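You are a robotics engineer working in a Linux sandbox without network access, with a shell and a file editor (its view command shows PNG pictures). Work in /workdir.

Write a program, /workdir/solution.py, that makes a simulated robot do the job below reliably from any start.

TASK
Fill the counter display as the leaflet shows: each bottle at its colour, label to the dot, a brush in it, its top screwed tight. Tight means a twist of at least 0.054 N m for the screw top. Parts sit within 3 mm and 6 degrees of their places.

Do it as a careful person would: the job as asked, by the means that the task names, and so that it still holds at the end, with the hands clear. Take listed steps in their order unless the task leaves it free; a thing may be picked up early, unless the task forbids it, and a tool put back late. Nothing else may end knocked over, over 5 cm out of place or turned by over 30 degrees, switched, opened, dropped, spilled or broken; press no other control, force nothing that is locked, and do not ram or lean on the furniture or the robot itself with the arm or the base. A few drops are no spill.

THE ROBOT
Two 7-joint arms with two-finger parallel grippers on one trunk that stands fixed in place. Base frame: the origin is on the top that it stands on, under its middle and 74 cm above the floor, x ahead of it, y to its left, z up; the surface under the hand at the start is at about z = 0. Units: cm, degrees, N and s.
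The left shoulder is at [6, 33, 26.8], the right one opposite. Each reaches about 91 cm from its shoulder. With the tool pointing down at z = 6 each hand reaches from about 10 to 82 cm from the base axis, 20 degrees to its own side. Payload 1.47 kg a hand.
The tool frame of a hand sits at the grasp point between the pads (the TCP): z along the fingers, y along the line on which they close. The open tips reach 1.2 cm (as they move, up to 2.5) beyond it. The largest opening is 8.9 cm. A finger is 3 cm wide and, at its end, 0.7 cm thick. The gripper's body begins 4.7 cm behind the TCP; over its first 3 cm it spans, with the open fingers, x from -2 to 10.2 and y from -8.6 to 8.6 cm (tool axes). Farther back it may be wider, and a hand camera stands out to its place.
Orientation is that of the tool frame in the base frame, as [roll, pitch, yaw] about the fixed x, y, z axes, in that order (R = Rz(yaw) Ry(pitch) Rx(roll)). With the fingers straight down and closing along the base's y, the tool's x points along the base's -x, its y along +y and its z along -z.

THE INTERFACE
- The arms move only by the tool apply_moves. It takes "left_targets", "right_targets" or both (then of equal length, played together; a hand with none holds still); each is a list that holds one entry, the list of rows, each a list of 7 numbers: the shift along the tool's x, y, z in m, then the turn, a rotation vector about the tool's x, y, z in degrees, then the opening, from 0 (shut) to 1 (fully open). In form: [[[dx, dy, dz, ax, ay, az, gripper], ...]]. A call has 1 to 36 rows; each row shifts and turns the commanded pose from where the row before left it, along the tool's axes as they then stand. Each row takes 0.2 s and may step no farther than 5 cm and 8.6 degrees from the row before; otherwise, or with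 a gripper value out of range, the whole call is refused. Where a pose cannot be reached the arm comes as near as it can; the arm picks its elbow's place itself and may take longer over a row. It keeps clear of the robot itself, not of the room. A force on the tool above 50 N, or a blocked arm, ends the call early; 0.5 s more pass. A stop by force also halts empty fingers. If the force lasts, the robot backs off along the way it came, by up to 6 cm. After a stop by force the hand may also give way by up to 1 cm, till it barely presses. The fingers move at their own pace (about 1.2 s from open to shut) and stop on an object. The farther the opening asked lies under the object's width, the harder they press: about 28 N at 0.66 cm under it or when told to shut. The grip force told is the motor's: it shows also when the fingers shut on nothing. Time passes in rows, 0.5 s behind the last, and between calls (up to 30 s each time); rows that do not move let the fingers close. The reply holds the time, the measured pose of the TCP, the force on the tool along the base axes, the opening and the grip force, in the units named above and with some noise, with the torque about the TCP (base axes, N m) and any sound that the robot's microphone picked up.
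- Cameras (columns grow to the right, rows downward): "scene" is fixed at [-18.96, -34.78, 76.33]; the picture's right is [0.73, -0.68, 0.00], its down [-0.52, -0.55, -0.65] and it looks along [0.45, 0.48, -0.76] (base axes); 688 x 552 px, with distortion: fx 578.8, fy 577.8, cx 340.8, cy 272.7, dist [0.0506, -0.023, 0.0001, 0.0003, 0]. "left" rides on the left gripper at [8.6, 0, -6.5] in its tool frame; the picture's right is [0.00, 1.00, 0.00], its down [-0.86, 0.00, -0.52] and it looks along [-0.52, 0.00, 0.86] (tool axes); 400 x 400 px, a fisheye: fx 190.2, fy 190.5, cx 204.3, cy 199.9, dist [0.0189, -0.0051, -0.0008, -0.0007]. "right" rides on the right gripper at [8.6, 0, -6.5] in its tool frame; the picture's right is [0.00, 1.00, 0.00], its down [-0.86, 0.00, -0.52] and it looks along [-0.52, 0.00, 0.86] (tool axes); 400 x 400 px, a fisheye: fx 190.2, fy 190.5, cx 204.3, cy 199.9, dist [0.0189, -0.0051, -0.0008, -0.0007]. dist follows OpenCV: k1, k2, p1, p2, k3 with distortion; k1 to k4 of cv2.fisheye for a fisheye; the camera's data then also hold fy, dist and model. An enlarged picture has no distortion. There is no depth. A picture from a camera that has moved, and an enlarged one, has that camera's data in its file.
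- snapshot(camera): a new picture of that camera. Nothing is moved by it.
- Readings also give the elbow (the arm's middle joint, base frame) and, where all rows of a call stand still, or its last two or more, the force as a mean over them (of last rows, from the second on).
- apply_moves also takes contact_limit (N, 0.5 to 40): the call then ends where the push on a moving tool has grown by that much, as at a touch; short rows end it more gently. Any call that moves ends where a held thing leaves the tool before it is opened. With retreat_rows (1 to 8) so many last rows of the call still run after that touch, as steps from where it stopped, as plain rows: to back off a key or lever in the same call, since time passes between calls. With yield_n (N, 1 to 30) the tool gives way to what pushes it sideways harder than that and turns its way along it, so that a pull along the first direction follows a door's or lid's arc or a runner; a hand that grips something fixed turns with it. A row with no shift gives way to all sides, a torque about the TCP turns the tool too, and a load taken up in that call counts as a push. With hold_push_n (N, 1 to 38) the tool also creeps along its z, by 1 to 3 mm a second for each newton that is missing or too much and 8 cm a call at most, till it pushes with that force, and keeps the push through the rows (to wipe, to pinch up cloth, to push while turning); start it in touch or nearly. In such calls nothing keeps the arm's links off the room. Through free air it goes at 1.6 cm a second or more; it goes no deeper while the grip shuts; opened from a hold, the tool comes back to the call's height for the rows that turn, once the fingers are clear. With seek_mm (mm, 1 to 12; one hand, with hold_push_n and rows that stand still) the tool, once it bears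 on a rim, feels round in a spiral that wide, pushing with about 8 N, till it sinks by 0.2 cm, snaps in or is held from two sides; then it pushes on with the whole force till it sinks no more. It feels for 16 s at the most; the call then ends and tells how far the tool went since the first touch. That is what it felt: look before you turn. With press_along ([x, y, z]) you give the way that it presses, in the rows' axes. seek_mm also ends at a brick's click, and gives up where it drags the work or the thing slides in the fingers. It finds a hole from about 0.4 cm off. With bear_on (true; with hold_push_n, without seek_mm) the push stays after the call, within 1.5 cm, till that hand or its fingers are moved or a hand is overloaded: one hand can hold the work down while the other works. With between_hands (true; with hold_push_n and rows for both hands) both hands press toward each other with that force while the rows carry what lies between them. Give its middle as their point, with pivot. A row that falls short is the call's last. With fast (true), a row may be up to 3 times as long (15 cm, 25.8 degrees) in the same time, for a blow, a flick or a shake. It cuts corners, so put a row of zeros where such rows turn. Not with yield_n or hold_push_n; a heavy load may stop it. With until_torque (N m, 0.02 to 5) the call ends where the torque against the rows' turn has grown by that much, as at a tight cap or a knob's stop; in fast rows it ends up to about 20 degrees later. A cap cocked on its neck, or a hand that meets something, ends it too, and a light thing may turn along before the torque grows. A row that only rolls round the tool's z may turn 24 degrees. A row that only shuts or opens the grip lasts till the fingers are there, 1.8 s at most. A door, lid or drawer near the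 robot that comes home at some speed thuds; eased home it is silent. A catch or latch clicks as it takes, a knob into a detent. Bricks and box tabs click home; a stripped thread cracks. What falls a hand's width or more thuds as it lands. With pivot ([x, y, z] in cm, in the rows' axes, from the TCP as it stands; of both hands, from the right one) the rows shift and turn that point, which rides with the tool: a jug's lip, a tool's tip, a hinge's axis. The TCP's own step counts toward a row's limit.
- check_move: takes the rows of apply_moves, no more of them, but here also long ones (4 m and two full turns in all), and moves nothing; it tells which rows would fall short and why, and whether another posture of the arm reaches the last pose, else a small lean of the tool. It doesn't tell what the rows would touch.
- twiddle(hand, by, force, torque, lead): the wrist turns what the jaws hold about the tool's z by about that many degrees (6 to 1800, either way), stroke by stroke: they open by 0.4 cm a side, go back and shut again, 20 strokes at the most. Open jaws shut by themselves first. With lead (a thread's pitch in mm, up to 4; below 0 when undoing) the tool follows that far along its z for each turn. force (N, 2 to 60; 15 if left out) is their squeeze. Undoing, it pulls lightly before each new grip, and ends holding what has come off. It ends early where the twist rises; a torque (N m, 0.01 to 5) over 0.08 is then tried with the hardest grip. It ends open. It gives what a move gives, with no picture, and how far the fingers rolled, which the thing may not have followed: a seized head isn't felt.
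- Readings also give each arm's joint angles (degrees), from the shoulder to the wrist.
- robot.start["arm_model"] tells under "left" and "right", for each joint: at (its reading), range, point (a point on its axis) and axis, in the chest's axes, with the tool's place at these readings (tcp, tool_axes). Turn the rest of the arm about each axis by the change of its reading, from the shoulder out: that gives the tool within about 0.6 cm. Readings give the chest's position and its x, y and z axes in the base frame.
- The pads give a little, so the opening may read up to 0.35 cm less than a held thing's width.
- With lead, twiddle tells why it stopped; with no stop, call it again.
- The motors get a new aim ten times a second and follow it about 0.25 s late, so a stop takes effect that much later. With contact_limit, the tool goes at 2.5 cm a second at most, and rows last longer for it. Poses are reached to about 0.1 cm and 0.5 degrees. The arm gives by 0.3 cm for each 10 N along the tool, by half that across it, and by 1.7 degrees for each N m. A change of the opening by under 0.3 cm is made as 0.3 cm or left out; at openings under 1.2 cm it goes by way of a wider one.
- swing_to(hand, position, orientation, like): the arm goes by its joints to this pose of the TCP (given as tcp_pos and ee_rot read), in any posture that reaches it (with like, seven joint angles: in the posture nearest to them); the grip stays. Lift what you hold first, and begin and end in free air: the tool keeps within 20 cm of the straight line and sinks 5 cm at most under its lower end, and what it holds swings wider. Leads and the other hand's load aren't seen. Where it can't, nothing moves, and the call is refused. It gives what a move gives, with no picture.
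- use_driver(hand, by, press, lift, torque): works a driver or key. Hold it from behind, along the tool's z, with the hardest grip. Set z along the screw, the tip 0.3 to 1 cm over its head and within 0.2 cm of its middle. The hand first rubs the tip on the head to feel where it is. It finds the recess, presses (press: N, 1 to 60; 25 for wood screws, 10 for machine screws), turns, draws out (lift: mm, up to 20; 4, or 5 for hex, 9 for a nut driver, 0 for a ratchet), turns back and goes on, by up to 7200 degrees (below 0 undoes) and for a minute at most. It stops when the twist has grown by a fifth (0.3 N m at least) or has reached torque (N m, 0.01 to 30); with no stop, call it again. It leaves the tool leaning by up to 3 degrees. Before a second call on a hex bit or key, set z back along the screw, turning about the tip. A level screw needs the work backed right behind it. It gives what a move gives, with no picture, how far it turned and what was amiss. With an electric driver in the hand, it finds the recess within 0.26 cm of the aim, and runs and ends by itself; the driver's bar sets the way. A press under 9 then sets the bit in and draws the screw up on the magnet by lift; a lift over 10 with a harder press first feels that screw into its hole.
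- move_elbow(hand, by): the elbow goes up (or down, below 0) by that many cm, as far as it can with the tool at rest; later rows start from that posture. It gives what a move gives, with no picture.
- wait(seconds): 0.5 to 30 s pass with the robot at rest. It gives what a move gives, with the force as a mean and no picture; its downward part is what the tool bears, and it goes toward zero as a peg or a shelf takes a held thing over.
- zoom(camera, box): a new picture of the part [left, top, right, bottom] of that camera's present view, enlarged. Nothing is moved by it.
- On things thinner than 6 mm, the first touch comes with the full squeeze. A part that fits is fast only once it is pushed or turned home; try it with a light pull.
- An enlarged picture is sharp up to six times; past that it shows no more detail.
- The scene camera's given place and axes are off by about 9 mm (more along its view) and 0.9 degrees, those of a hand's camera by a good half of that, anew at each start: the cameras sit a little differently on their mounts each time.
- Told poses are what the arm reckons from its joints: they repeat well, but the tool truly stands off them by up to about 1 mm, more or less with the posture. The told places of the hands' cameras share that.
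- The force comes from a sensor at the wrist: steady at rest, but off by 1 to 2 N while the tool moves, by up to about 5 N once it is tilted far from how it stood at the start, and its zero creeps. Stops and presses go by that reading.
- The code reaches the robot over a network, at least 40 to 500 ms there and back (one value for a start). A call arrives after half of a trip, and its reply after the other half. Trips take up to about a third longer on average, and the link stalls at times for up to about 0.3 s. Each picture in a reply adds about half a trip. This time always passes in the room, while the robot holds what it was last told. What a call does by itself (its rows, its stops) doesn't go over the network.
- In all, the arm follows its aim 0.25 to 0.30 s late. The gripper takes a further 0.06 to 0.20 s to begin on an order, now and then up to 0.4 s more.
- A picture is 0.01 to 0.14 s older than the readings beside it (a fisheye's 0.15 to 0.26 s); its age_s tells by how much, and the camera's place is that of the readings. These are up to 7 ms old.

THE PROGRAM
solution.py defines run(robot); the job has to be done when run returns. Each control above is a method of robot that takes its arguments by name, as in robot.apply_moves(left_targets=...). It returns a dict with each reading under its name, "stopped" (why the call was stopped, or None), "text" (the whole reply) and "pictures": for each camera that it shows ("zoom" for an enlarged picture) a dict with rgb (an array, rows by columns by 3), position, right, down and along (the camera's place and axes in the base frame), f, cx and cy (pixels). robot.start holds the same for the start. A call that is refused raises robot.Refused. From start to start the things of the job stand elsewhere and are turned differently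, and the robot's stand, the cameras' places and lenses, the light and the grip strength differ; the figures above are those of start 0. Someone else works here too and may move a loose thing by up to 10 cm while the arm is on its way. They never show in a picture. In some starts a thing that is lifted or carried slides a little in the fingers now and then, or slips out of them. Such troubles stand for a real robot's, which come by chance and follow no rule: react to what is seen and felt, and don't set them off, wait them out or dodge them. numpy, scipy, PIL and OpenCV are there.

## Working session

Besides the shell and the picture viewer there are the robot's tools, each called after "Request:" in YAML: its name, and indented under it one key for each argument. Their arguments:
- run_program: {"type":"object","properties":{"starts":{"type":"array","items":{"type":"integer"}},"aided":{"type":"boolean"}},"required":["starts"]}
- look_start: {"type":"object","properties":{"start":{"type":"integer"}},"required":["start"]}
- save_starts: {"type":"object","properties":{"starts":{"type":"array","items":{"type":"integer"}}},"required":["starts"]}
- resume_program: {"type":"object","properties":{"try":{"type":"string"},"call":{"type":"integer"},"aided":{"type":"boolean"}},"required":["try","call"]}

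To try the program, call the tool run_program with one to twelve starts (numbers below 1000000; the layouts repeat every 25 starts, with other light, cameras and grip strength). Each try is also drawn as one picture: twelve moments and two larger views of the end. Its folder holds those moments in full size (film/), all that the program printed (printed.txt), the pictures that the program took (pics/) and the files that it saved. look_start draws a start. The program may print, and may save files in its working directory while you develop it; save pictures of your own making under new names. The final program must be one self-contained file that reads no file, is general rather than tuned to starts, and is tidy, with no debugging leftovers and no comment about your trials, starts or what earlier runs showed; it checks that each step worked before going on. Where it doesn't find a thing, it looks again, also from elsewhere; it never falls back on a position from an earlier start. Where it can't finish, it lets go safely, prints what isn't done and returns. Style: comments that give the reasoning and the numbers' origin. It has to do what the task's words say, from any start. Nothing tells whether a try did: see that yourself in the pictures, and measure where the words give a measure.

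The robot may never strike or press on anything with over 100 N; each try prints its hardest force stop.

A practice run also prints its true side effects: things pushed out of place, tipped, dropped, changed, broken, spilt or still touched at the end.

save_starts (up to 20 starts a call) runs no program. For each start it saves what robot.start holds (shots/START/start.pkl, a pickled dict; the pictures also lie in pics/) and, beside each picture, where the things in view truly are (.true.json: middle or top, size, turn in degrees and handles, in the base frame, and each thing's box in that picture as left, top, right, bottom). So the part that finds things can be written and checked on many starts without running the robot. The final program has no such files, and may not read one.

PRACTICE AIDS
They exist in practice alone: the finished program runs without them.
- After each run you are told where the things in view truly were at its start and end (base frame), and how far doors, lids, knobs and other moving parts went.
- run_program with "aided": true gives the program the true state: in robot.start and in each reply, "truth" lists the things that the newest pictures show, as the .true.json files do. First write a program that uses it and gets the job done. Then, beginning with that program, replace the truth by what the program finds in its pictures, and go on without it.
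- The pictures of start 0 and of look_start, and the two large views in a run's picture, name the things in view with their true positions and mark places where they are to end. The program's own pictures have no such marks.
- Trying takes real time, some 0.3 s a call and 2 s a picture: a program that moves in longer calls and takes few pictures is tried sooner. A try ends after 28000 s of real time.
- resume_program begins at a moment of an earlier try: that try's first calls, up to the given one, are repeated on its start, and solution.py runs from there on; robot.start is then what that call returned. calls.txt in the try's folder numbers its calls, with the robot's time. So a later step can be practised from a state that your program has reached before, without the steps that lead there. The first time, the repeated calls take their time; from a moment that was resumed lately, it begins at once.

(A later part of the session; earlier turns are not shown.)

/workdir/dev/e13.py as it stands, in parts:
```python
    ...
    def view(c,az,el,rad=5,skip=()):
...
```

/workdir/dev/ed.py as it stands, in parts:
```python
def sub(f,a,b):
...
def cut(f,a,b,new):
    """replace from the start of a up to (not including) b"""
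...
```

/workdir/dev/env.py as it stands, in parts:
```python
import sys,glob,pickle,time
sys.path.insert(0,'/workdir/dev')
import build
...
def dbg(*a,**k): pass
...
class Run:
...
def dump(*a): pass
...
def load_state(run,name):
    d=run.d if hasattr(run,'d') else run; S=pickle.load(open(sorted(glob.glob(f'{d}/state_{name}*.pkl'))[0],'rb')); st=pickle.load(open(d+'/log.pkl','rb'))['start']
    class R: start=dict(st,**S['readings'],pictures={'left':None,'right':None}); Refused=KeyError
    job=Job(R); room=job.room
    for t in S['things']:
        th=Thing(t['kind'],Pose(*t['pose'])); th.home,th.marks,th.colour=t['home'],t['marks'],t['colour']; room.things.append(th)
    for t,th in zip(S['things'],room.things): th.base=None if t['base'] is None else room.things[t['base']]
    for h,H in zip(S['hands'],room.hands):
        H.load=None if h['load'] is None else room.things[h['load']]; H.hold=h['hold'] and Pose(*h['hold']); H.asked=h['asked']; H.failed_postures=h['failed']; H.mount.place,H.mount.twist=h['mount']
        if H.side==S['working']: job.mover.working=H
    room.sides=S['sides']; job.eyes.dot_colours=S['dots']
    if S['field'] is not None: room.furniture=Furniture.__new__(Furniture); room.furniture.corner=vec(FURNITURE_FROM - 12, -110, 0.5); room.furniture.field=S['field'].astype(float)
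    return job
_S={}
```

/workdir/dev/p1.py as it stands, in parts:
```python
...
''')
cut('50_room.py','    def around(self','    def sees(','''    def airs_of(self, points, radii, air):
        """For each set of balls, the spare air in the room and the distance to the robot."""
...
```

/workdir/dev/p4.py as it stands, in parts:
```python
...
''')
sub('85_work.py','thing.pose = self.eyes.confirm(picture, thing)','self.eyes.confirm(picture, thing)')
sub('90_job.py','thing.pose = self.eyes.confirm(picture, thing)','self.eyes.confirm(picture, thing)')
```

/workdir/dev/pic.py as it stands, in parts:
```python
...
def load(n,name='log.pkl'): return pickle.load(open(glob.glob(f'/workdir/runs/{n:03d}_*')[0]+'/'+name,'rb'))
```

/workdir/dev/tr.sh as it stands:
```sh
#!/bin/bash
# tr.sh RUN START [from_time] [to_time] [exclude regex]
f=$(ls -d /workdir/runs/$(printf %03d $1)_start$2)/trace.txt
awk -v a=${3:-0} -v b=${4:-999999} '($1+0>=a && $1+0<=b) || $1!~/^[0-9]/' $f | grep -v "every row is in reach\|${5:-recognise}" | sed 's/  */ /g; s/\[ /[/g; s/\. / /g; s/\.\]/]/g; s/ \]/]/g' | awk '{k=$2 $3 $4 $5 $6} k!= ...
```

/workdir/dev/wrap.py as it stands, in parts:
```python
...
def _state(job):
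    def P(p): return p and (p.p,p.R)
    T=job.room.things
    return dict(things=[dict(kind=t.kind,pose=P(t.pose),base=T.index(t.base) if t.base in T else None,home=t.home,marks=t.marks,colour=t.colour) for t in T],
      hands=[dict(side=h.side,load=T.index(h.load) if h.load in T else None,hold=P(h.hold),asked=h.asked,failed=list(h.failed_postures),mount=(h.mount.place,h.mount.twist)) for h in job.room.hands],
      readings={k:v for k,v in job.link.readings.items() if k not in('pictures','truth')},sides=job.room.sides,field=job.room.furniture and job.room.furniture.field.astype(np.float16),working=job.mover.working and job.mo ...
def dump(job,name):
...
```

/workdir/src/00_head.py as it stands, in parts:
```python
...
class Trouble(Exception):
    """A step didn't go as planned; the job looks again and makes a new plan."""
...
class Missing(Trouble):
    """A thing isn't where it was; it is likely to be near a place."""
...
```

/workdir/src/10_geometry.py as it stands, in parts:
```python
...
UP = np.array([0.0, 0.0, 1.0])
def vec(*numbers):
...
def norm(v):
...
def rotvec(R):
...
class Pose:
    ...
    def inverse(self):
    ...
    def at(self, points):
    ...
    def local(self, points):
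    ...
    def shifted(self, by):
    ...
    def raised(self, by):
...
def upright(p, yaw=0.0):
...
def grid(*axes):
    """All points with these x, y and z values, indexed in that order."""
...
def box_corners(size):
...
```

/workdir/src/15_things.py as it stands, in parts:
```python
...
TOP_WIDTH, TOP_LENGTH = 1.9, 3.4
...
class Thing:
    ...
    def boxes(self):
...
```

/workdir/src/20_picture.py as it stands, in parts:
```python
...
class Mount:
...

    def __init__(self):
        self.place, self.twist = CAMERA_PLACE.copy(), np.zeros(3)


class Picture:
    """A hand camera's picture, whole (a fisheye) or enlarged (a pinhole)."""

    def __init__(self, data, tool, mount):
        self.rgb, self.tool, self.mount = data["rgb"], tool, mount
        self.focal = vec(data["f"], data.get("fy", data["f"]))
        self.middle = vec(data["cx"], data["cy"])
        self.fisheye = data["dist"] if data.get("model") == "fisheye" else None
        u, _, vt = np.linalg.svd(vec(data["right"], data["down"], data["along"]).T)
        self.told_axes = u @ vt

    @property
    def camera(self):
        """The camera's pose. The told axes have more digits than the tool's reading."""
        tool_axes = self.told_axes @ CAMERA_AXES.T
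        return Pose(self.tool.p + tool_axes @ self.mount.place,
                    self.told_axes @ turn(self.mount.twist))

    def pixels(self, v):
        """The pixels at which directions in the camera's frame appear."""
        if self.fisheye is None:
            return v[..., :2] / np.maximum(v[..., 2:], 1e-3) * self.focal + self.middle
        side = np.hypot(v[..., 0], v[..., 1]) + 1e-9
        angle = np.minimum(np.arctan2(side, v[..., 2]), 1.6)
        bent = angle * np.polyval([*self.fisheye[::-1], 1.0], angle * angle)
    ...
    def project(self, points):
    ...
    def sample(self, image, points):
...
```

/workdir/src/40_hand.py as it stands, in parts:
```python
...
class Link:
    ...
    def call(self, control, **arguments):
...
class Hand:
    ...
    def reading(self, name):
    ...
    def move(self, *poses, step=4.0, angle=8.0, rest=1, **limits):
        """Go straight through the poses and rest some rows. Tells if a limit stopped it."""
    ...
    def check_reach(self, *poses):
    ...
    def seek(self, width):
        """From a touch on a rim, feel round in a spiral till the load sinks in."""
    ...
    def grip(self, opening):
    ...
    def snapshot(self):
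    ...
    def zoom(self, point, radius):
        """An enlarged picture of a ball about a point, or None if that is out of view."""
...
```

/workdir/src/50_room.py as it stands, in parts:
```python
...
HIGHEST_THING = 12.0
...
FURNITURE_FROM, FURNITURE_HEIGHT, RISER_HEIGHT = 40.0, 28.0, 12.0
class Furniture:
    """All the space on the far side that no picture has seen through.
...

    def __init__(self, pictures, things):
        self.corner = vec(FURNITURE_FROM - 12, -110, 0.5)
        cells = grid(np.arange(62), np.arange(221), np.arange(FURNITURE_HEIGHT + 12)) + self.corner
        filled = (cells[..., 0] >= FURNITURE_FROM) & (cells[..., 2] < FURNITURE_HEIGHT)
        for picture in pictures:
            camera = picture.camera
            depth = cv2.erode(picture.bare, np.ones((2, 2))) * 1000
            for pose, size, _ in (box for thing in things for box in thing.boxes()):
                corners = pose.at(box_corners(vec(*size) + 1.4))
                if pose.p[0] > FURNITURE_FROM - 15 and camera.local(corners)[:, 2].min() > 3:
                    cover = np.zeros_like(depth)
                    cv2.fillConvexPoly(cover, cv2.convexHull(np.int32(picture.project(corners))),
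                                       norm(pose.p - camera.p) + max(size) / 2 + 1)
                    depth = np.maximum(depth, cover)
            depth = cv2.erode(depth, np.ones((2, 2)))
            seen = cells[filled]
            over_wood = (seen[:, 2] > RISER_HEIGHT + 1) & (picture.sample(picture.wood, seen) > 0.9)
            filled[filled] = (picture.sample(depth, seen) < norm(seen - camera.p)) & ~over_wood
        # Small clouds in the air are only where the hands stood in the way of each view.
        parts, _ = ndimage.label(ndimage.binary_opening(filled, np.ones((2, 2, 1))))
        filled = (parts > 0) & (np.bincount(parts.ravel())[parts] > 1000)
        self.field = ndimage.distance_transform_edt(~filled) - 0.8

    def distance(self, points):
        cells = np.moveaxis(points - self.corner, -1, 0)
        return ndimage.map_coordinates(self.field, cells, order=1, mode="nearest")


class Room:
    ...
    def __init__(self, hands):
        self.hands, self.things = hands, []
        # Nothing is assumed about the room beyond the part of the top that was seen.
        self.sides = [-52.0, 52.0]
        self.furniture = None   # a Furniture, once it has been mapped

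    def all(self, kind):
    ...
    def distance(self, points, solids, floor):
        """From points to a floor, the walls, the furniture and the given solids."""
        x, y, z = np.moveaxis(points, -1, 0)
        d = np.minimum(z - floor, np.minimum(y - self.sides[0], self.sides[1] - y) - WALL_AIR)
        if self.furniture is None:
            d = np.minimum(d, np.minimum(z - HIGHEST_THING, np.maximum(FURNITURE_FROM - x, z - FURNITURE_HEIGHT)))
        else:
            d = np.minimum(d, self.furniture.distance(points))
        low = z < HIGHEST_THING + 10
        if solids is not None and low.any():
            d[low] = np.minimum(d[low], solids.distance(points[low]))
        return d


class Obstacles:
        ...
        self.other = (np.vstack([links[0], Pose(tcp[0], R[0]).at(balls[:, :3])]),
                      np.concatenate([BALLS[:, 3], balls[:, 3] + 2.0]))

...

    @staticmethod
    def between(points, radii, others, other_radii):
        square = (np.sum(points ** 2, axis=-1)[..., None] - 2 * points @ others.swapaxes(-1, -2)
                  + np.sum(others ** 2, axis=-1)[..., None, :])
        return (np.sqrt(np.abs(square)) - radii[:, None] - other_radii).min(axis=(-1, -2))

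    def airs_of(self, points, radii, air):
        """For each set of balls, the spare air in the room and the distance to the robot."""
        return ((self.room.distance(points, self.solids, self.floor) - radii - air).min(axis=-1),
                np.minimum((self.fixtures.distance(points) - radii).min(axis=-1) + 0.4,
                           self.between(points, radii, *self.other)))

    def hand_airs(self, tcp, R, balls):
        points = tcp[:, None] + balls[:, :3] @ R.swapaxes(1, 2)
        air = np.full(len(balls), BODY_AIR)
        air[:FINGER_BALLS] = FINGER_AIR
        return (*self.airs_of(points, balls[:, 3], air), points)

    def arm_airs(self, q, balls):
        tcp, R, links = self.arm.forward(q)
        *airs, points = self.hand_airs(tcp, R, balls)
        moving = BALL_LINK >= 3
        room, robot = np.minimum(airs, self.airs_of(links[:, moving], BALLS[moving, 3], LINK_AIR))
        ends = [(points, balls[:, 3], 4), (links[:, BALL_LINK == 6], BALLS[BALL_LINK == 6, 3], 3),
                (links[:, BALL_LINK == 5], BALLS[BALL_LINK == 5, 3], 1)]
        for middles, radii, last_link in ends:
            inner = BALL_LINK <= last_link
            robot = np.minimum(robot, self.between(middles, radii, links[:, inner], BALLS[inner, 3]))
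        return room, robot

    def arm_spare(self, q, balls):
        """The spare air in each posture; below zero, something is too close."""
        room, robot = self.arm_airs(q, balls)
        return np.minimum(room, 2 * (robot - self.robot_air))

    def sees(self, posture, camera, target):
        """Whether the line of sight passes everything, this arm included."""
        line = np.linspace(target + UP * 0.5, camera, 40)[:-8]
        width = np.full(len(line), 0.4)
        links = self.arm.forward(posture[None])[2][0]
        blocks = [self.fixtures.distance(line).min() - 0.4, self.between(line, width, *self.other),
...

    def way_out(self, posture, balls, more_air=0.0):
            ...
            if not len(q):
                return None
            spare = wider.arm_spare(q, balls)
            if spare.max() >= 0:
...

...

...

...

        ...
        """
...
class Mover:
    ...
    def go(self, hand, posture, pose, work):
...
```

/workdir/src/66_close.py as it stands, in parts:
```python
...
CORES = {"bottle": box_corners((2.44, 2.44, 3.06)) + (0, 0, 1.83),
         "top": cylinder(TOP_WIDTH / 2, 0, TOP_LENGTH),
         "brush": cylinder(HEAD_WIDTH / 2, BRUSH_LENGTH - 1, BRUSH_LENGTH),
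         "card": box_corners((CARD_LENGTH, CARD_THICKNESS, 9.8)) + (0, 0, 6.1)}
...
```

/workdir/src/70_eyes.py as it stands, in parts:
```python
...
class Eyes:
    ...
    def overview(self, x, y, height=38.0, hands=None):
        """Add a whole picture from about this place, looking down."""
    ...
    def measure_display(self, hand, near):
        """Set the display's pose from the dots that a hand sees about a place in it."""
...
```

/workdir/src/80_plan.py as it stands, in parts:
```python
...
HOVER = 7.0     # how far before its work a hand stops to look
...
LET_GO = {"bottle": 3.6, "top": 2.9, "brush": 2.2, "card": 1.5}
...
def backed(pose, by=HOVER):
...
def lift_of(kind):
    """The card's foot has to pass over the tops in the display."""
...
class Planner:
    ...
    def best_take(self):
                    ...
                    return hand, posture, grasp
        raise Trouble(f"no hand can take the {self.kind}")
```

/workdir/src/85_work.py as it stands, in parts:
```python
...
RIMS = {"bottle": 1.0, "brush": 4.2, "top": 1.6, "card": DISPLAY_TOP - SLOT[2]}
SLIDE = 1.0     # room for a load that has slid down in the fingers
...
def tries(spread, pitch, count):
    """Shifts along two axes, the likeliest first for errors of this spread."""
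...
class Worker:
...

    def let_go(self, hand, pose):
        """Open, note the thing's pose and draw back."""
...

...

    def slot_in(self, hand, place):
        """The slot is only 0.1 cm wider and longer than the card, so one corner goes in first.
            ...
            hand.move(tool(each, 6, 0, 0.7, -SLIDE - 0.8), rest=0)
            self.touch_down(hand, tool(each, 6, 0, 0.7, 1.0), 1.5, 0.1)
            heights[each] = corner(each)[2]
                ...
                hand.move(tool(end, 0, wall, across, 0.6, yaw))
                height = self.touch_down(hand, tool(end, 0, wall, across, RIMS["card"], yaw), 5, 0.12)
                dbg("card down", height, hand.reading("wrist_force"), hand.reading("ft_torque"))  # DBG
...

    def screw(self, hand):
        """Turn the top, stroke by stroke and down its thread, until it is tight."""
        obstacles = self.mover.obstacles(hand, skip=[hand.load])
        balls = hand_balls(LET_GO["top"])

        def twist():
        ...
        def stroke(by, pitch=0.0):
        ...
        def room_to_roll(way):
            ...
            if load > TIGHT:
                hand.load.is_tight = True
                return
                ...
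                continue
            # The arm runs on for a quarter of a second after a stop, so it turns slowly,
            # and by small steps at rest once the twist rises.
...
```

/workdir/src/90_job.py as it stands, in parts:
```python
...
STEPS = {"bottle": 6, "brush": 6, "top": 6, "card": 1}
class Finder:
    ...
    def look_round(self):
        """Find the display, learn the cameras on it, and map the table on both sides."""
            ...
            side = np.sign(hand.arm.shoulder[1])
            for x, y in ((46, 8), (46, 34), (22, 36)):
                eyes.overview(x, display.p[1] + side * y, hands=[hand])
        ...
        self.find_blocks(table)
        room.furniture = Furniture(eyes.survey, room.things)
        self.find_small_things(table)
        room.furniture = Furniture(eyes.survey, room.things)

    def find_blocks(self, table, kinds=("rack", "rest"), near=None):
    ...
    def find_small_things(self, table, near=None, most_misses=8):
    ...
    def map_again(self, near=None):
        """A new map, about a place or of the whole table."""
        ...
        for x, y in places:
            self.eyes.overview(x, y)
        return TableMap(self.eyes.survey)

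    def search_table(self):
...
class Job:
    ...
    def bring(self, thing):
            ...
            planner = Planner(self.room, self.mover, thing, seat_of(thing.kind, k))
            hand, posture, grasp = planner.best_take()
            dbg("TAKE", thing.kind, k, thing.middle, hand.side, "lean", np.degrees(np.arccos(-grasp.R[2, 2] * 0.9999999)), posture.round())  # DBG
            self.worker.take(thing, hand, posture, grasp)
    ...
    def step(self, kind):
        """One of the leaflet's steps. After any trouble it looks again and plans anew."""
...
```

View /workdir/view/a.png

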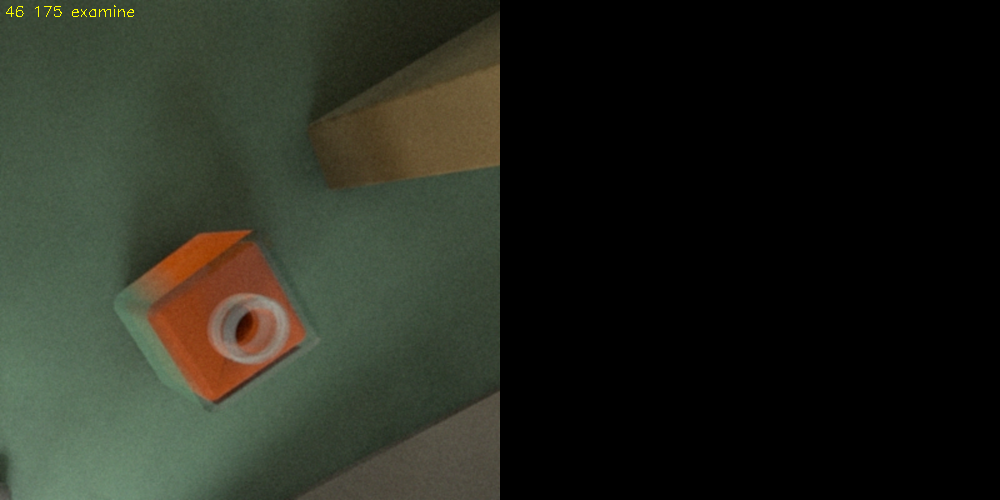

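```bash
cd /workdir/dev && cat > /tmp/e.py <<'EOF'
import sys; sys.path.insert(0,'/workdir/dev')
from ed import *
# furniture: incremental carving
cut('50_room.py','    def __init__(self, pictures, things):\n        self.corner','    def distance(self, points):\n        cells','''    def __init__(self):
        self.corner = vec(FURNITURE_FROM - 12, -110, 0.5)
        self.cells = self.corner + grid(*map(np.arange, (62, 221, FURNITURE_HEIGHT + 12)))
        self.unseen = ((self.cells[..., 0] >= FURNITURE_FROM)
                       & (self.cells[..., 2] < FURNITURE_HEIGHT))
        self.carve([], [])

    def carve(self, pictures, things):
        for picture in pictures:
            camera = picture.camera
            depth = cv2.erode(picture.bare, np.ones((2, 2))) * 1000
            for pose, size, _ in (box for thing in things for box in thing.boxes()):
                corners = pose.at(box_corners(vec(*size) + 1.4))
                if pose.p[0] > FURNITURE_FROM - 15 and camera.local(corners)[:, 2].min() > 3:
                    cover = np.zeros_like(depth)
                    cv2.fillConvexPoly(cover, cv2.convexHull(np.int32(picture.project(corners))),
                                       norm(pose.p - camera.p) + max(size) / 2 + 1)
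                    depth = np.maximum(depth, cover)
            cells = self.cells[self.unseen]
            hidden = picture.sample(cv2.erode(depth, np.ones((2, 2))), cells) < norm(cells - camera.p)
            over_wood = (cells[:, 2] > RISER_HEIGHT + 1) & (picture.sample(picture.wood, cells) > 0.9)
            self.unseen[self.unseen] = hidden & ~over_wood
        # Small clouds in the air are only where the hands stood in the way of each view.
        parts, _ = ndimage.label(ndimage.binary_opening(self.unseen, np.ones((2, 2, 1))))
        filled = (parts > 0) & (np.bincount(parts.ravel())[parts] > 1000)
        self.field = ndimage.distance_transform_edt(~filled) - 0.8

''')
sub('50_room.py','''        self.furniture = None   # a Furniture, once it has been mapped
''','''        self.furniture = Furniture()
''')
cut('50_room.py','        if self.furniture is None:\n','        low = z <','''        d = np.minimum(d, self.furniture.distance(points))
        if not self.things:     # before the table is mapped, things may stand anywhere
            d = np.minimum(d, z - HIGHEST_THING)
''')
sub('90_job.py','''            for x, y in ((46, 8), (46, 34), (22, 36)):''','''            for x, y in ((46, 8), (46, 32), (42, 54), (22, 38)):''')
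sub('90_job.py','''        room.furniture = Furniture(eyes.survey, room.things)
        self.find_small_things(table)
        room.furniture = Furniture(eyes.survey, room.things)
''','''        room.furniture.carve(eyes.survey, room.things)
        self.find_small_things(table)
        room.furniture.carve(eyes.survey, room.things)
''')
sub('90_job.py','''            self.eyes.overview(x, y)
        return TableMap''','''            self.eyes.overview(x, y)
        self.room.furniture.carve(self.eyes.survey, self.room.things)
        return TableMap''')
sub('80_plan.py','''        raise Trouble(f"no hand can take the {self.kind}")
''','''        return None
''')
sub('90_job.py','''            hand, posture, grasp = planner.best_take()
''','''            plan = planner.best_take()
            if plan is None:    # more pictures may show more room, or the thing as it really is
                self.finder.map_again(thing.middle)
                raise Missing(thing, thing.middle)
            hand, posture, grasp = plan
''')
cut('85_work.py','    def let_go(self','    def slot_in','''    @staticmethod
    def let_go(hand, kind):
        hand.load = None
        hand.grip(LET_GO[kind])
        hand.move(backed(hand.aim, 3), step=1.5, rest=0)
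        hand.move(backed(hand.aim, HOVER - 3), rest=0)

    def carry(self, hand, posture, place):
        """Bring the load over a place; gives the tool's pose for that place."""
        tool = place @ hand.hold.inverse()
        self.mover.go(hand, posture, tool.raised(lift_of(hand.load.kind)), tool.p)
        hand.move(tool.raised(lift_of(hand.load.kind)), rest=0)
        hand.check_reach(tool, backed(tool))
        hand.zoom(hand.pose.at(hand.hold.at(CORES[hand.load.kind].mean(axis=0))), 3.5)  # DBG
        return tool

    @staticmethod
    def touch_down(hand, tool, rim=0.0, limit=3.0, step=0.18):
        """Go down to just under a pose, slowly from where the load may meet a rim.

        Gives how far over the pose the hand has stopped.
        """
        slow_from = tool.raised(rim + SLIDE)
        if hand.aim.p[2] < slow_from.p[2] + 0.1 or not hand.move(slow_from, step=0.5, rest=0,
                                                                 contact_limit=4):
            hand.move(tool.raised(-0.5), step=step, contact_limit=limit)
        return hand.pose.p[2] - tool.p[2]

    def set_down(self, hand, posture, place):
        thing = hand.load
        height = self.touch_down(hand, self.carry(hand, posture, place))
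        dbg("set down", thing.kind, height, hand.reading("wrist_force"))  # DBG
        thing.pose = place
        self.let_go(hand, thing.kind)

    def insert(self, hand, posture, place, k):
        """Put the load into the display, which is measured again from right over the place."""
        thing, display = hand.load, self.room.all("display")[0]
        seat = display.pose.inverse() @ place
        self.carry(hand, posture, place)
        self.eyes.measure_display(hand, seat.p)
        place = display.pose @ seat
        over = (place @ hand.hold.inverse()).raised(lift_of(thing.kind))
        hand.move(over, rest=0)
        try:
            {"bottle": self.sink_in, "brush": self.dip_in, "top": self.cap,
             "card": self.slot_in}[thing.kind](hand, place)
        except Trouble:
            hand.has_missed = True
            hand.move(hand.aim.raised(over.p[2] - hand.aim.p[2]), rest=0)
            raise
        thing.pose, thing.base, thing.home = place, display, k
        try:
            if thing.kind == "top":
                self.screw(hand, thing)
        finally:
            self.let_go(hand, thing.kind)

    def tighten(self, top, hand, posture, place, grasp):
        """Take hold again of a top that sits on its bottle, and screw it on."""
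        display = self.room.all("display")[0]
        seat = display.pose.inverse() @ place
        hand.grip(LET_GO["top"])
        self.mover.go(hand, posture, backed(place @ grasp), place.p)
        self.eyes.measure_display(hand, seat.p)
        top.pose = display.pose @ seat
        hand.check_reach(backed(top.pose @ grasp), top.pose @ grasp)
        self.grasp(hand, top, top.pose @ grasp)
        try:
            self.screw(hand, top)
        finally:
            self.let_go(hand, "top")

    def sink_in(self, hand, place):
        """A bottle that lands on its pocket's rim feels round till it sinks by the depth."""
        tool = place @ hand.hold.inverse()
        height = self.touch_down(hand, tool, RIMS["bottle"])
        dbg("feel bottle", height)  # DBG
        if height > 0.6:
            hand.seek(0.6)
            dbg("  sought", tool.local(hand.pose.p), rotvec(tool.R.T @ hand.pose.R))  # DBG
            if hand.pose.p[2] - tool.p[2] > height - 0.6:
                raise Trouble("the bottle doesn't go into its pocket")

    def dip_in(self, hand, place):
        """A brush is too slender to feel round with: where it lands, try a little beside it."""
        tool = place @ hand.hold.inverse()
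        # The pads fix the brush's place across them; along them it is known less well.
        along_pads = np.cross(tool.R[:, 1], UP)
        for along, across in tries((1.0, 0.55), 0.25, 19):
            aim = tool.shifted(along * along_pads + across * tool.R[:, 1])
            hand.move(aim.raised(RIMS["brush"] + SLIDE), rest=0)
            height = self.touch_down(hand, aim, RIMS["brush"], step=0.35)
            dbg("feel brush", along, across, height)  # DBG
            if height < 1.2:
                return
            hand.move(aim.raised(RIMS["brush"] + SLIDE), rest=0)
        raise Trouble("the brush doesn't go into the bottle")

    def cap(self, hand, place):
        tool = place @ hand.hold.inverse()
        height = self.touch_down(hand, tool, RIMS["top"])
        dbg("feel top", height)  # DBG
        for _ in range(3):
            if height < 0.3:
                return
            hand.seek(0.5)
            before, height = height, hand.pose.p[2] - tool.p[2]
            dbg("  sought", tool.local(hand.pose.p), rotvec(tool.R.T @ hand.pose.R))  # DBG
            if height > before - 0.2:
                break
        raise Trouble("the top doesn't go onto the neck")

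''')
sub('85_work.py','''self.touch_down(hand, tool(each, 6, 0, 0.7, 1.0), 1.5, 0.1)''','''hand.move(tool(each, 6, 0, 0.7, 1.3), step=0.1, contact_limit=1.5)''')
sub('85_work.py','''tool(end, 0, wall, across, RIMS["card"], yaw), 5, 0.12)''','''tool(end, 0, wall, across, RIMS["card"], yaw), 0, 5, 0.12)''')
sub('85_work.py','''    def screw(self, hand):
        """Turn the top, stroke by stroke and down its thread, until it is tight."""
        obstacles = self.mover.obstacles(hand, skip=[hand.load])
''','''    def screw(self, hand, top):
        """Turn the top, stroke by stroke and down its thread, until it is tight."""
        hand.load = None    # the bottle bears it now
        obstacles = self.mover.obstacles(hand, skip=[top])
''')
cut('85_work.py','                hand.load.is_tight = True','            # The arm runs on','''                top.is_tight = True
                return
            if room < 10:
                hand.grip(LET_GO["top"])
                room = room_to_roll(-1)
                if room < 30:
                    raise Trouble("there is no room to turn the top")
                hand.move(*stroke(-room), angle=23.5, rest=2)
                slack = twist()
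                hand.grip(TOP_WIDTH - 0.8)
                continue
''')
EOF
python3 /tmp/e.py
sed -i 's/field=job.room.furniture and job.room.furniture.field.astype(np.float16)/field=job.room.furniture.field.astype(np.float16)/' wrap.py
sed -i "s/room.furniture=Furniture.__new__(Furniture); room.furniture.corner=vec(FURNITURE_FROM - 12, -110, 0.5); //" env.py
cat > few.py <<'EOF'

def _few(**counts):
    def do(self):
        self.finder.look_round(); dump(self,'seen'); _S['few']=True; _S['job']=self
        for kind,n in counts.items():
            if kind=='top' and _S.get('upright_first'):
                for t in self.room.all('top'): t.troubles=-1*t.pose.is_upright
            STEPS[kind]=n; self.step(kind)
    Job.do=do
def _truth(name,near):
    T=[t for t in _S['truth'] or [] if t['name']==name]
    return min(T,key=lambda t:norm(vec(*t['centre'])-near),default=None)
EOF
cat > x1.py <<'EOF'
_few(bottle=1,brush=1,top=1,card=1); _S['upright_first']=True
_cap=Worker.cap
def cap_test(self,hand,place):
    tool=place@hand.hold.inverse()
    def look(tag):
        hand.snapshot(); t=_truth('screw top',(hand.pose@hand.hold).at((0,0,1.7))); b=_truth('square bottle',place.p-UP*2); r=_truth('bottle brush insert',place.p-UP)
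        f=lambda t:t and ('%s/%d'%(tool.R.T@(vec(*t['centre'])-place.p)*(1,1,-1),t['tilt']))
        return '%s top %s bot %s br %s'%(tag,f(t),f(b),f(r))
    def up(back=0):
        if back: hand.move(hand.aim@upright((0,0,0),-back))
        hand.move(hand.aim.raised(tool.p[2]+2.7-hand.aim.p[2]),step=1.0,rest=0); hand.move(tool.raised(2.7))
    for a in (0.6,0.4,0.28,0.18,0.1,0,-0.1,-0.18,-0.28,-0.4):
        aim=tool.shifted(a*tool.R[:,0]); hand.move(aim.raised(2.7)); h=self.touch_down(hand,aim,1.6)
        dbg('TOUCH',a,h,hand.reading('wrist_force')@tool.R,look('')); up()
    dbg(look('after'))
    for n,(a,c) in enumerate(((0.3,0),(-0.25,0.15),(0.5,0.1),(0,-0.25),(0.3,0),(-0.25,0.15),(0.5,0.1),(0,-0.25))):
        aim=tool.shifted(a*tool.R[:,0]+c*tool.R[:,1]); hand.move(aim.raised(2.7)); h=self.touch_down(hand,aim,1.6); t0=_S['t']; out=[]
        if n<4:
            c0=hand.aim; prev=np.zeros(3)
            for r in (0.12,0.22,0.32,0.42,0.55):
                pts=[r*vec(np.cos(u),np.sin(u),0) for u in np.linspace(0,2*np.pi,13)]
                rows=hand.rows([c0.shifted(p) for p in [prev]+pts]); prev=pts[-1]
                hand.link.call('apply_moves',**{hand.side+'_targets':[rows]},hold_push_n=3); hand.aim=hand.pose
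                out.append(round(hand.pose.p[2]-tool.p[2],2))
                if out[-1]<0.2: break
        else:
            for _ in range(3):
                hand.seek(0.5); out.append(round(hand.pose.p[2]-tool.p[2],2))
                if out[-1]<0.2: break
        dbg('OWN' if n<4 else 'SEEK',a,c,h,[float(o) for o in out],'%.0fs'%(_S['t']-t0),tool.local(hand.pose.p),rotvec(tool.R.T@hand.pose.R),hand.reading('wrist_force')@tool.R); dbg(look('   in'))
        up(30); dbg(look('   up'))
    return _cap(self,hand,place)
Worker.cap=cap_test
EOF
python3 build.py dev few.py x1.py
```

```text
2532 lines
```

Request:
run_program:
  starts: [0,7,2]
  aided: true

```text
start 0: the program ran to its end; ended at 699 s after 431 calls; force stops 0; side effects: none; picture: runs/025_start0/film.png
truly, at the start (base frame, cm): counter display middle [27.2, 20.8, 1.1], turned -135.0 degrees; square bottle middle [25.1, 67.2, 2.5], turned -108.0 degrees; bottle brush insert middle [19.5, -2.2, 3.4], turned -57.0 degrees; square bottle middle [0.6, -14.2, 2.5], turned -24.0 degrees; bottle brush insert middle [21.4, -5.2, 3.4], turned -57.0 degrees; square bottle middle [38.0, 52.0, 2.5], turned -110.0 degrees; bottle brush insert middle [23.3, -8.1, 3.4], turned -57.0 degrees; square bottle middle [11.8, 56.5, 2.5], turned -119.0 degrees; bottle brush insert middle [22.9, -0.1, 3.4], turned -57.0 degrees; square bottle middle [43.8, 57.1, 2.5], turned 94.0 degrees; bottle brush insert middle [24.8, -3.0, 3.4], turned -57.0 degrees; square bottle middle [17.6, -14.8, 2.5], turned -111.0 degrees; bottle brush insert middle [26.6, -6.0, 3.4], turned -57.0 degrees; header card middle [37.8, -7.2, 6.1], turned -87.0 degrees; screw top middle [13.1, 43.3, 1.7], turned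 -76.0 degrees; screw top middle [21.1, 50.8, 1.0], turned 136.0 degrees
truly, at the end (base frame, cm): counter display middle [27.4, 21.1, 1.1], turned -134.0 degrees; bottle brush insert middle [19.5, -2.2, 3.4], turned -57.0 degrees; square bottle middle [0.6, -14.2, 2.5], turned -24.0 degrees; bottle brush insert middle [21.4, -5.2, 3.4], turned -57.0 degrees; square bottle middle [38.0, 52.0, 2.5], turned -110.0 degrees; bottle brush insert middle [23.3, -8.1, 3.4], turned -57.0 degrees; square bottle middle [26.3, 18.5, 3.6], turned -137.0 degrees; bottle brush insert middle [26.9, 17.9, 4.0], turned -22.0 degrees; square bottle middle [43.8, 57.1, 2.5], turned 94.0 degrees; bottle brush insert middle [24.8, -3.0, 3.4], turned -57.0 degrees; square bottle middle [17.6, -14.8, 2.5], turned -111.0 degrees; bottle brush insert middle [26.6, -6.0, 3.4], turned -57.0 degrees; header card middle [37.8, -7.2, 6.1], turned -87.0 degrees; screw top middle [21.1, 50.8, 1.0], turned 136.0 degrees; screw top middle [29.6, 39.5, 1.0], turned -129.0 degrees; screw top middle [16.3, 28.0, 0.9], turned -131.0 degrees
Traceback (most recent call last):
  File "solution.py", line 2469, in run
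    try: main(robot)
         ~~~~^^^^^^^
  File "solution.py", line 2426, in run
    job.do()
    ~~~~~~^^
  File "solution.py", line 2495, in do
    STEPS[kind]=n; self.step(kind)
                   ~~~~~~~~~^^^^^^
  File "solution.py", line 2384, in step
    self.bring(thing)
    ~~~~~~~~~~^^^^^^^
  File "solution.py", line 2316, in bring
    k = self.pocket_for(thing)
  File "solution.py", line 2308, in pocket_for
    return free[0]
           ~~~~^^^
IndexError: list index out of range

start 7: the program ran to its end; ended at 760 s after 425 calls; force stops 0; side effects: none; picture: runs/025_start7/film.png
truly, at the start (base frame, cm): counter display middle [19.1, 8.2, 1.1], turned -88.0 degrees; bottle brush insert middle [19.7, -15.1, 3.4], turned -95.0 degrees; square bottle middle [5.2, -24.0, 2.5], turned 110.0 degrees; bottle brush insert middle [19.4, -18.6, 3.4], turned -95.0 degrees; square bottle middle [44.4, 36.7, 2.5], turned 7.0 degrees; bottle brush insert middle [19.1, -22.1, 3.4], turned -95.0 degrees; square bottle middle [19.6, 47.6, 2.5], turned -100.0 degrees; bottle brush insert middle [23.7, -15.4, 3.4], turned -95.0 degrees; square bottle middle [26.6, 55.6, 2.5], turned -54.0 degrees; bottle brush insert middle [23.4, -18.9, 3.4], turned -95.0 degrees; square bottle middle [26.9, -33.1, 2.5], turned -34.0 degrees; bottle brush insert middle [23.1, -22.4, 3.4], turned -95.0 degrees; header card middle [32.2, -12.1, 6.1], turned -87.0 degrees; screw top middle [28.3, 24.6, 1.7], turned -72.0 degrees; screw top middle [17.1, 31.0, 1.0], turned 82.0 degrees; screw top middle [37.4, 22.6, 1.7], turned -90.0 degrees
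truly, at the end (base frame, cm): counter display middle [19.0, 8.2, 1.1], turned -88.0 degrees; square bottle middle [18.6, 20.2, 3.5], turned 167.0 degrees; bottle brush insert middle [18.9, 21.5, 3.3], turned 166.0 degrees; square bottle middle [5.2, -24.0, 2.5], turned 110.0 degrees; square bottle middle [44.4, 36.7, 2.5], turned 7.0 degrees; square bottle middle [19.6, 47.6, 2.5], turned -100.0 degrees; square bottle middle [26.6, 55.6, 2.5], turned -54.0 degrees; square bottle middle [26.9, -33.1, 2.5], turned -34.0 degrees; header card middle [32.2, -12.1, 6.1], turned -87.0 degrees; screw top middle [19.4, 23.6, 3.2], turned 169.0 degrees; screw top middle [17.1, 31.0, 1.0], turned 82.0 degrees; screw top middle [37.4, 22.6, 1.7], turned -90.0 degrees; screw top middle [27.3, 36.7, 1.0], turned -37.0 degrees; screw top middle [29.7, 31.0, 1.0], turned 177.0 degrees; screw top middle [36.6, 35.4, 1.0], turned 144.0 degrees; bottling leaflet middle [50.1, 9.9, 13.3], turned -89.0 degrees
Traceback (most recent call last):
  File "solution.py", line 2469, in run
    try: main(robot)
         ~~~~^^^^^^^
  File "solution.py", line 2426, in run
    job.do()
    ~~~~~~^^
  File "solution.py", line 2495, in do
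    STEPS[kind]=n; self.step(kind)
                   ~~~~~~~~~^^^^^^
  File "solution.py", line 2384, in step
    self.bring(thing)
    ~~~~~~~~~~^^^^^^^
  File "solution.py", line 2316, in bring
    k = self.pocket_for(thing)
  File "solution.py", line 2308, in pocket_for
    return free[0]
           ~~~~^^^
IndexError: list index out of range

start 2: the program ran to its end; ended at 2807 s after 1492 calls; force stops 0; side effects: none; picture: runs/025_start2/film.png
truly, at the start (base frame, cm): counter display middle [24.6, -21.0, 1.1], turned -89.0 degrees; square bottle middle [15.9, 20.7, 2.5], turned 162.0 degrees; bottle brush insert middle [14.4, -43.1, 3.4], turned -76.0 degrees; square bottle middle [7.1, -52.6, 2.5], turned -124.0 degrees; bottle brush insert middle [15.2, -46.5, 3.4], turned -76.0 degrees; square bottle middle [26.2, 15.1, 2.5], turned -7.0 degrees; bottle brush insert middle [16.0, -49.9, 3.4], turned -76.0 degrees; square bottle middle [11.6, 2.9, 2.5], turned -1.0 degrees; bottle brush insert middle [18.2, -42.1, 3.4], turned -76.0 degrees; square bottle middle [38.6, 12.0, 2.5], turned -97.0 degrees; bottle brush insert middle [19.1, -45.5, 3.4], turned -76.0 degrees; square bottle middle [27.5, -63.3, 2.5], turned -164.0 degrees; bottle brush insert middle [19.9, -48.9, 3.4], turned -76.0 degrees; header card middle [37.1, -44.3, 6.1], turned -86.0 degrees; screw top middle [19.5, 6.4, 1.0], turned 143.0 degrees; screw top middle [29.0, -0.7, 1.0], turned -50.0 degrees
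truly, at the end (base frame, cm): counter display middle [24.1, -21.7, 1.1], turned -91.0 degrees; square bottle middle [15.9, 20.7, 2.5], turned 162.0 degrees; bottle brush insert middle [14.3, -43.1, 3.4], turned -76.0 degrees; square bottle middle [7.1, -52.6, 2.5], turned -124.0 degrees; bottle brush insert middle [15.2, -46.5, 3.4], turned -76.0 degrees; bottle brush insert middle [16.0, -49.9, 3.4], turned -76.0 degrees; square bottle middle [11.6, 2.9, 2.5], turned -1.0 degrees; square bottle middle [38.6, 12.0, 2.5], turned -97.0 degrees; bottle brush insert middle [19.1, -45.5, 3.4], turned -76.0 degrees; square bottle middle [29.4, 2.6, 2.5], turned 175.0 degrees; bottle brush insert middle [19.9, -48.9, 3.4], turned -76.0 degrees; header card middle [37.1, -44.3, 6.1], turned -86.0 degrees; screw top middle [23.7, -34.3, 2.9], turned 143.0 degrees; screw top middle [19.0, 9.0, 1.7], turned -58.0 degrees; screw top middle [34.3, 20.9, 1.7], turned 156.0 degrees; screw top middle [34.0, 0.0, 1.7], turned -166.0 degrees
Traceback (most recent call last):
  File "solution.py", line 2469, in run
    try: main(robot)
         ~~~~^^^^^^^
  File "solution.py", line 2426, in run
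    job.do()
    ~~~~~~^^
  File "solution.py", line 2495, in do
    STEPS[kind]=n; self.step(kind)
                   ~~~~~~~~~^^^^^^
  File "solution.py", line 2384, in step
    self.bring(thing)
    ~~~~~~~~~~^^^^^^^
  File "solution.py", line 2316, in bring
    k = self.pocket_for(thing)
  File "solution.py", line 2308, in pocket_for
    return free[0]
           ~~~~^^^
IndexError: list index out of range
```

```bash
cd /workdir && for s in 0 7; do echo == $s; W=190 dev/tr.sh 25 $s 260 99999 'recognise\|confirm\|dots\|marks\|found\|TEXT' | grep -v '^ \|^Trace' | head -60; done
```

```text
== 0
280 gripped brush left 1.2 [0.06 -0.01 0.01]
282 PUT home 2.3 [25.53 19.15 1.9] [35 -45 0 166 0 60 155]
292 feel brush 0.0 0.0 -0.05
296 DONE brush 1 (array([-0.03, -0.03, -2.1]), -16.0, 0)
296 plan stand 2.3
296 TAKE top 3 [21.05 45.09 1.7] left lean 38.0 [7 -13 -3 159 -27 67 157]
312 gripped top left 1.89 [-0 -0.02 -0.02]
313 PUT stand 2.3 [37 12 0] [49 -12 0 159 -69 36 123]
324 set down top -0.0 [0.4 0 0.2]
328 plan home 2.3
328 TAKE top 3 [37 12 1.7] left lean 0.03 [34 -7 -0 146 -0 40 79]
340 gripped top left 1.89 [-0.04 -0.06 0.02]
341 PUT home 2.3 [25.53 19.13 5.5] [35 -45 0 165 0 60 155]
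349 TOUCH 0.6 1.56 [-0.12 -0.19 -1.3] top [15.72 13.6 -4.5]/90 bot [0.01 -0.05 -1.8]/0 br [0.01 -0.05 -1]/1
356 TOUCH 0.4 1.45 [-0.41 0.11 -1.6] top [15.72 13.6 -4.5]/90 bot [0.01 -0.05 -1.8]/0 br [0.1 -0 -1]/0
364 TOUCH 0.28 0.42 [-0.14 0.04 -0.7] top [15.72 13.6 -4.5]/90 bot [0.01 -0.05 -1.8]/1 br [0.15 -0.09 -1]/1
370 TOUCH 0.18 1.36 [-0.09 -0.05 -0.7] top [15.72 13.6 -4.5]/90 bot [0.01 -0.05 -1.8]/0 br [0.01 -0.05 -1]/0
378 TOUCH 0.1 0.38 [0 0 -0.4] top [15.72 13.6 -4.5]/90 bot [0.01 -0.05 -1.8]/0 br [0.1 -0 -1]/0
384 TOUCH 0 1.38 [-0.09 -0.05 -1] top [15.72 13.6 -4.5]/90 bot [0.01 -0.05 -1.8]/0 br [0.01 -0.05 -1]/0
390 TOUCH -0.1 1.39 [-0.17 -0.1 -0.5] top [15.72 13.6 -4.5]/90 bot [0.01 -0.05 -1.8]/0 br [0.01 -0.05 -1]/0
397 TOUCH -0.18 1.51 [0.22 0.01 -1.2] top [15.72 13.6 -4.5]/90 bot [0.01 -0.05 -1.8]/0 br [-0.04 0.04 -1]/0
403 TOUCH -0.28 1.58 [0.33 -0.39 -1.4] top [15.72 13.6 -4.5]/90 bot [0.01 -0.05 -1.8]/0 br [-0.04 0.04 -1]/0
409 TOUCH -0.4 1.57 [0.05 -0.09 -1.3] top [15.72 13.6 -4.5]/90 bot [0.01 -0.05 -1.8]/0 br [-0.04 0.04 -1]/0
411 after top [15.72 13.6 -4.5]/90 bot [0.01 -0.05 -1.8]/0 br [0.01 -0.05 -1]/0
425 OWN 0.3 0 1.37 [0.91, 0.36, 0.0] 10s [0.09 0.19 0] [0.5 -0.3 0.23] [0.65 -3.77 -3.7]
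425 in top [15.72 13.6 -4.5]/90 bot [0 0.17 -1.8]/0 br [0 0.17 -1]/0
430 up top [15.72 13.6 -4.5]/90 bot [-0.07 -0.1 0.8]/0 br [-0.12 -0.01 1.6]/0
451 OWN -0.25 0.15 0.97 [0.97, 0.97, 0.97, 1.01, 1.02] 16s [-0.52 0.62 -1.02] [0.3 -0.2 0.33] [-0.49 -0.97 -1.2]
477 OWN 0.5 0.1 0.93 [0.93, 0.96, 0.99, 0.99, 1.01] 16s [0.17 0.61 -1.01] [0 0 0.22] [-0.29 -1.31 -3.6]
491 OWN 0 -0.25 -0.46 [-0.46] 3s [-0.05 -0.19 0.46] [0.1 0 0.02] [0.3 -0.52 -1.7]
520 SEEK 0.3 0 -0.51 [-0.64] 17s [0.37 -0.53 0.64] [-0.6 -0.3 0.32] [-0.36 1.64 -4.7]
547 SEEK -0.25 0.15 -0.5 [-0.44] 17s [-0.13 0.63 0.44] [0.2 0.1 -0.08] [0.53 -2.35 -4.9]
571 SEEK 0.5 0.1 -0.57 [-1.46] 13s [1.57 -0.24 1.46] [-0 1 0.12] [0.28 -0.3 -0.9]
599 SEEK 0 -0.25 -0.53 [-0.73] 17s [0.32 -0.23 0.73] [-0.1 -0 0.42] [1.33 0.29 -2.7]
609 feel top -0.51
610 screw 0.0 345 0.0 [-0.4 0 0.9] 8.66
618 screw 165.0 180.0 -0.01 [-0.1 -0.2 0.4] 8.61
627 screw 330.0 15.0 -0.01 [-0.1 -0.2 0] 8.59
629 screw 345.3 -0.3 -0.0 [0.2 0 -0.1] 8.63
636 screw 345.3 345 0.01 [-0.1 0 0.1] 8.57
645 screw 510.2 180.1 -0.0 [0.1 -0.2 0.3] 8.58
654 screw 675.3 15.0 0.01 [-0.2 0 -0.1] 8.61
656 screw 690.5 -0.2 0.0 [0 -0.1 0] 8.64
663 screw 690.5 345 -0.0 [-0.3 -0.3 0.3] 8.6
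671 screw 855.7 179.8 0.01 [-0.4 -0.3 -0.1] 8.6
679 screw 1020.4 15.1 0.01 [-0.2 0.1 0] 8.6
681 screw 1035.5 0.0 0.0 [-0.3 -0.1 -0.1] 8.63
688 screw 1035.5 345 -0.01 [-0.1 -0.2 0] 8.59
699 TROUBLE the top doesn't get tight
699 Traceback (most recent call last):
IndexError: list index out of range
699 END real 390.26 cpu 35.85
== 7
273 feel bottle -0.0
277 DONE bottle 1 (array([0.05, 0.01, 0.65]), -89.0, 0)
277 plan home 2.3
277 TAKE brush 0 [19.66 -15.27 5.5] left lean 15.0 [56 24 17 98 0 72 -152]
304 gripped brush left 1.2 [0.03 -0.01 -0]
305 PUT home 2.3 [18.75 20.69 1.9] [37 -48 -1 165 6 77 -158]
315 feel brush 0.0 0.0 -0.06
319 DONE brush 1 (array([0.05, 0.01, -2.1]), -65.0, 0)
319 plan home 2.3
319 TAKE top 0 [28.35 24.59 1.7] right lean 0.03 [69 35 0 88 -0 57 9]
340 gripped top right 1.89 [-0.05 0 -0.01]
342 PUT home 2.3 [18.75 20.69 5.5] [77 19 -0 103 -0 57 -105]
356 TOUCH 0.6 1.58 [0.57 1.02 -0.7] top [0.55 -0.02 3.3]/0 bot [-0.05 -0.03 -1.8]/0 br [-0.05 -0.03 -1]/0
362 TOUCH 0.4 1.59 [0.77 0.92 -0.3] top [0.35 -0.02 3.3]/0 bot [-0.05 -0.03 -1.8]/0 br [-0.05 -0.03 -1]/0
368 TOUCH 0.28 1.6 [0.47 1.01 -0.6] top [0.25 -0.03 3.3]/0 bot [-0.05 -0.03 -1.8]/0 br [-0.05 -0.03 -1]/1
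374 TOUCH 0.18 1.37 [0.48 0.81 0.4] top [0.05 -0.03 3.1]/0 bot [-0.05 -0.03 -1.8]/0 br [0.05 -0.03 -1]/0
381 TOUCH 0.1 0.01 [-0.13 1.1 -0.4] top [0.05 -0.03 1.7]/0 bot [0.05 -0.03 -1.8]/0 br [0.05 -0.03 -1]/0
389 TOUCH 0 0.01 [0.57 1.02 -0.6] top [0.05 -0.03 1.7]/0 bot [0.05 -0.03 -1.8]/0 br [0.05 -0.03 -1]/0
396 TOUCH -0.1 1.01 [0.57 1.02 0] top [-0.15 -0.04 2.7]/0 bot [-0.15 -0.04 -0.8]/0 br [-0.15 -0.04 -0]/0
403 TOUCH -0.18 1.02 [0.87 1.22 -0.1] top [-0.25 -0.04 2.7]/1 bot [-0.15 -0.04 -0.8]/1 br [-0.15 -0.04 -0]/0
411 TOUCH -0.28 1.0 [0.28 0.71 -0.4] top [-0.35 -0.04 2.7]/0 bot [-0.35 -0.04 -0.8]/0 br [-0.25 -0.04 -0]/0
418 TOUCH -0.4 1.0 [0.89 0.53 -0.3] top [-0.45 0.06 2.7]/0 bot [-0.45 0.06 -0.8]/0 br [-0.45 -0.04 -0]/0
421 after top [-0.05 -0.03 4.4]/0 bot [-0.05 -0.03 0.8]/0 br [-0.05 -0.13 1.7]/0
442 OWN 0.3 0 1.0 [0.98, 0.93, 0.84, 0.79, 0.93] 16s [-0.18 -0.13 -0.93] [0.2 0.2 0.42] [1.54 -1.46 -3.3]
442 in top [-0.25 -0.14 2.8]/6 bot [0.05 -0.23 -0.8]/6 br [0.05 -0.23 0.1]/6
448 up top [-0.15 -0.04 4.5]/6 bot [0.25 -0.03 0.9]/6 br [0.15 -0.03 1.8]/6
468 OWN -0.25 0.15 0.97 [0.88, 0.63, 0.62, 0.59, 0.56] 17s [-0.71 0.05 -0.56] [0.2 0.2 0.02] [2.81 -0.42 -1.9]
468 in top [-0.85 0.04 2.5]/9 bot [-0.25 -0.04 -1]/9 br [-0.35 -0.04 -0.2]/9
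473 up top [-0.15 -0.04 4.5]/12 bot [0.55 -0.02 1]/12 br [0.35 -0.12 1.8]/12
494 OWN 0.5 0.1 0.82 [0.69, 0.69, 0.63, 0.6, 0.53] 16s [-0.12 0.06 -0.53] [0.1 0.2 0.12] [0.63 -0.88 -2.3]
494 in top [-0.15 0.06 2.5]/10 bot [0.45 -0.02 -1]/10 br [0.25 -0.03 -0.2]/10
499 up top [-0.05 -0.03 4.6]/9 bot [0.55 -0.02 1.1]/9 br [0.35 -0.12 1.9]/9
520 OWN 0 -0.25 0.84 [0.73, 0.6, 0.53, 0.47, 0.47] 17s [-0.49 -0.17 -0.47] [-0.5 0.4 0.02] [1.69 4.05 -1.1]
520 in top [-0.55 -0.25 2.5]/14 bot [0.25 -0.13 -1]/14 br [0.05 -0.13 -0.2]/14
525 up top [-0.25 -0.14 4.6]/15 bot [0.75 -0.11 1.2]/15 br [0.45 -0.12 2]/15
581 SEEK 0.3 0 0.57 [0.56, 0.34, 0.12] 51s [-0.55 -0.23 -0.12] [-0.48 0.33 -7.88] [2.31 3.17 -2.8]
581 in top [-0.65 -0.25 2.5]/27 bot [0.96 -0.41 -0.7]/27 br [0.56 -0.42 0.1]/27
586 up top [-0.05 -0.13 5]/28 bot [1.65 -0.09 1.9]/28 br [1.15 -0.1 2.6]/28
609 SEEK -0.25 0.15 0.07 [-0.34] 17s [-1 -0.19 0.34] [-1.21 -0.48 -1.89] [-0.44 4.79 -2.4]
609 in top [-1.05 -0.26 2.1]/30 bot [0.75 -0.21 -0.9]/30 br [0.25 -0.13 -0.2]/30
614 up top [-0.15 -0.24 5]/32 bot [1.65 -0.19 2]/32 br [1.25 -0.1 2.7]/32
636 SEEK 0.5 0.1 0.1 [-1.09] 17s [-0.25 0.18 1.09] [-0.09 1 -0.78] [0.87 1.03 -0.7]
636 in top [-0.16 0.16 1.6]/52 bot [2.64 0.14 -0.5]/52 br [1.94 0.12 -0]/52
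641 up top [0.15 -0.03 5.4]/51 bot [2.85 0.05 3.2]/51 br [2.15 0.03 3.7]/51
657 SEEK 0 -0.25 -0.53 [-1.74] 9s [0.1 -0.48 1.74] [-0.09 1 -1.38] [0.27 1.11 -0.4]
657 in top [0.26 -0.53 1]/57 bot [3.17 -0.64 -0.9]/57 br [2.46 -0.56 -0.4]/57
663 up top [0.05 -0.03 5.4]/56 bot [2.95 -0.05 3.5]/56 br [2.25 -0.07 4]/56
667 feel top -0.55
669 screw 0.0 285 0.0 [-0.9 0.9 -0.8] 8.66
678 screw 164.8 120.2 -0.02 [-1.2 1 -1] 8.71
684 screw 284.8 0.2 -0.01 [-1 1.1 -0.7] 8.69
691 screw 284.8 345 0.0 [-1 1.2 -0.4] 8.67
699 screw 449.7 180.1 -0.01 [-1 1.1 -0.1] 8.67
707 screw 614.6 15.2 -0.0 [-1 1 -0.2] 8.7
710 screw 629.7 0.1 0.0 [-1.1 0.9 -0.1] 8.71
716 screw 629.7 345 0.01 [-1.4 0.8 0.1] 8.75
724 screw 794.4 180.3 0.01 [-1.2 1.3 0] 8.69
732 screw 959.5 15.2 0.01 [-1.2 1 0.3] 8.7
734 screw 974.5 0.2 0.01 [-1.1 1 -0.2] 8.7
741 screw 974.5 345 -0.0 [-0.9 1.2 0.1] 8.62
```

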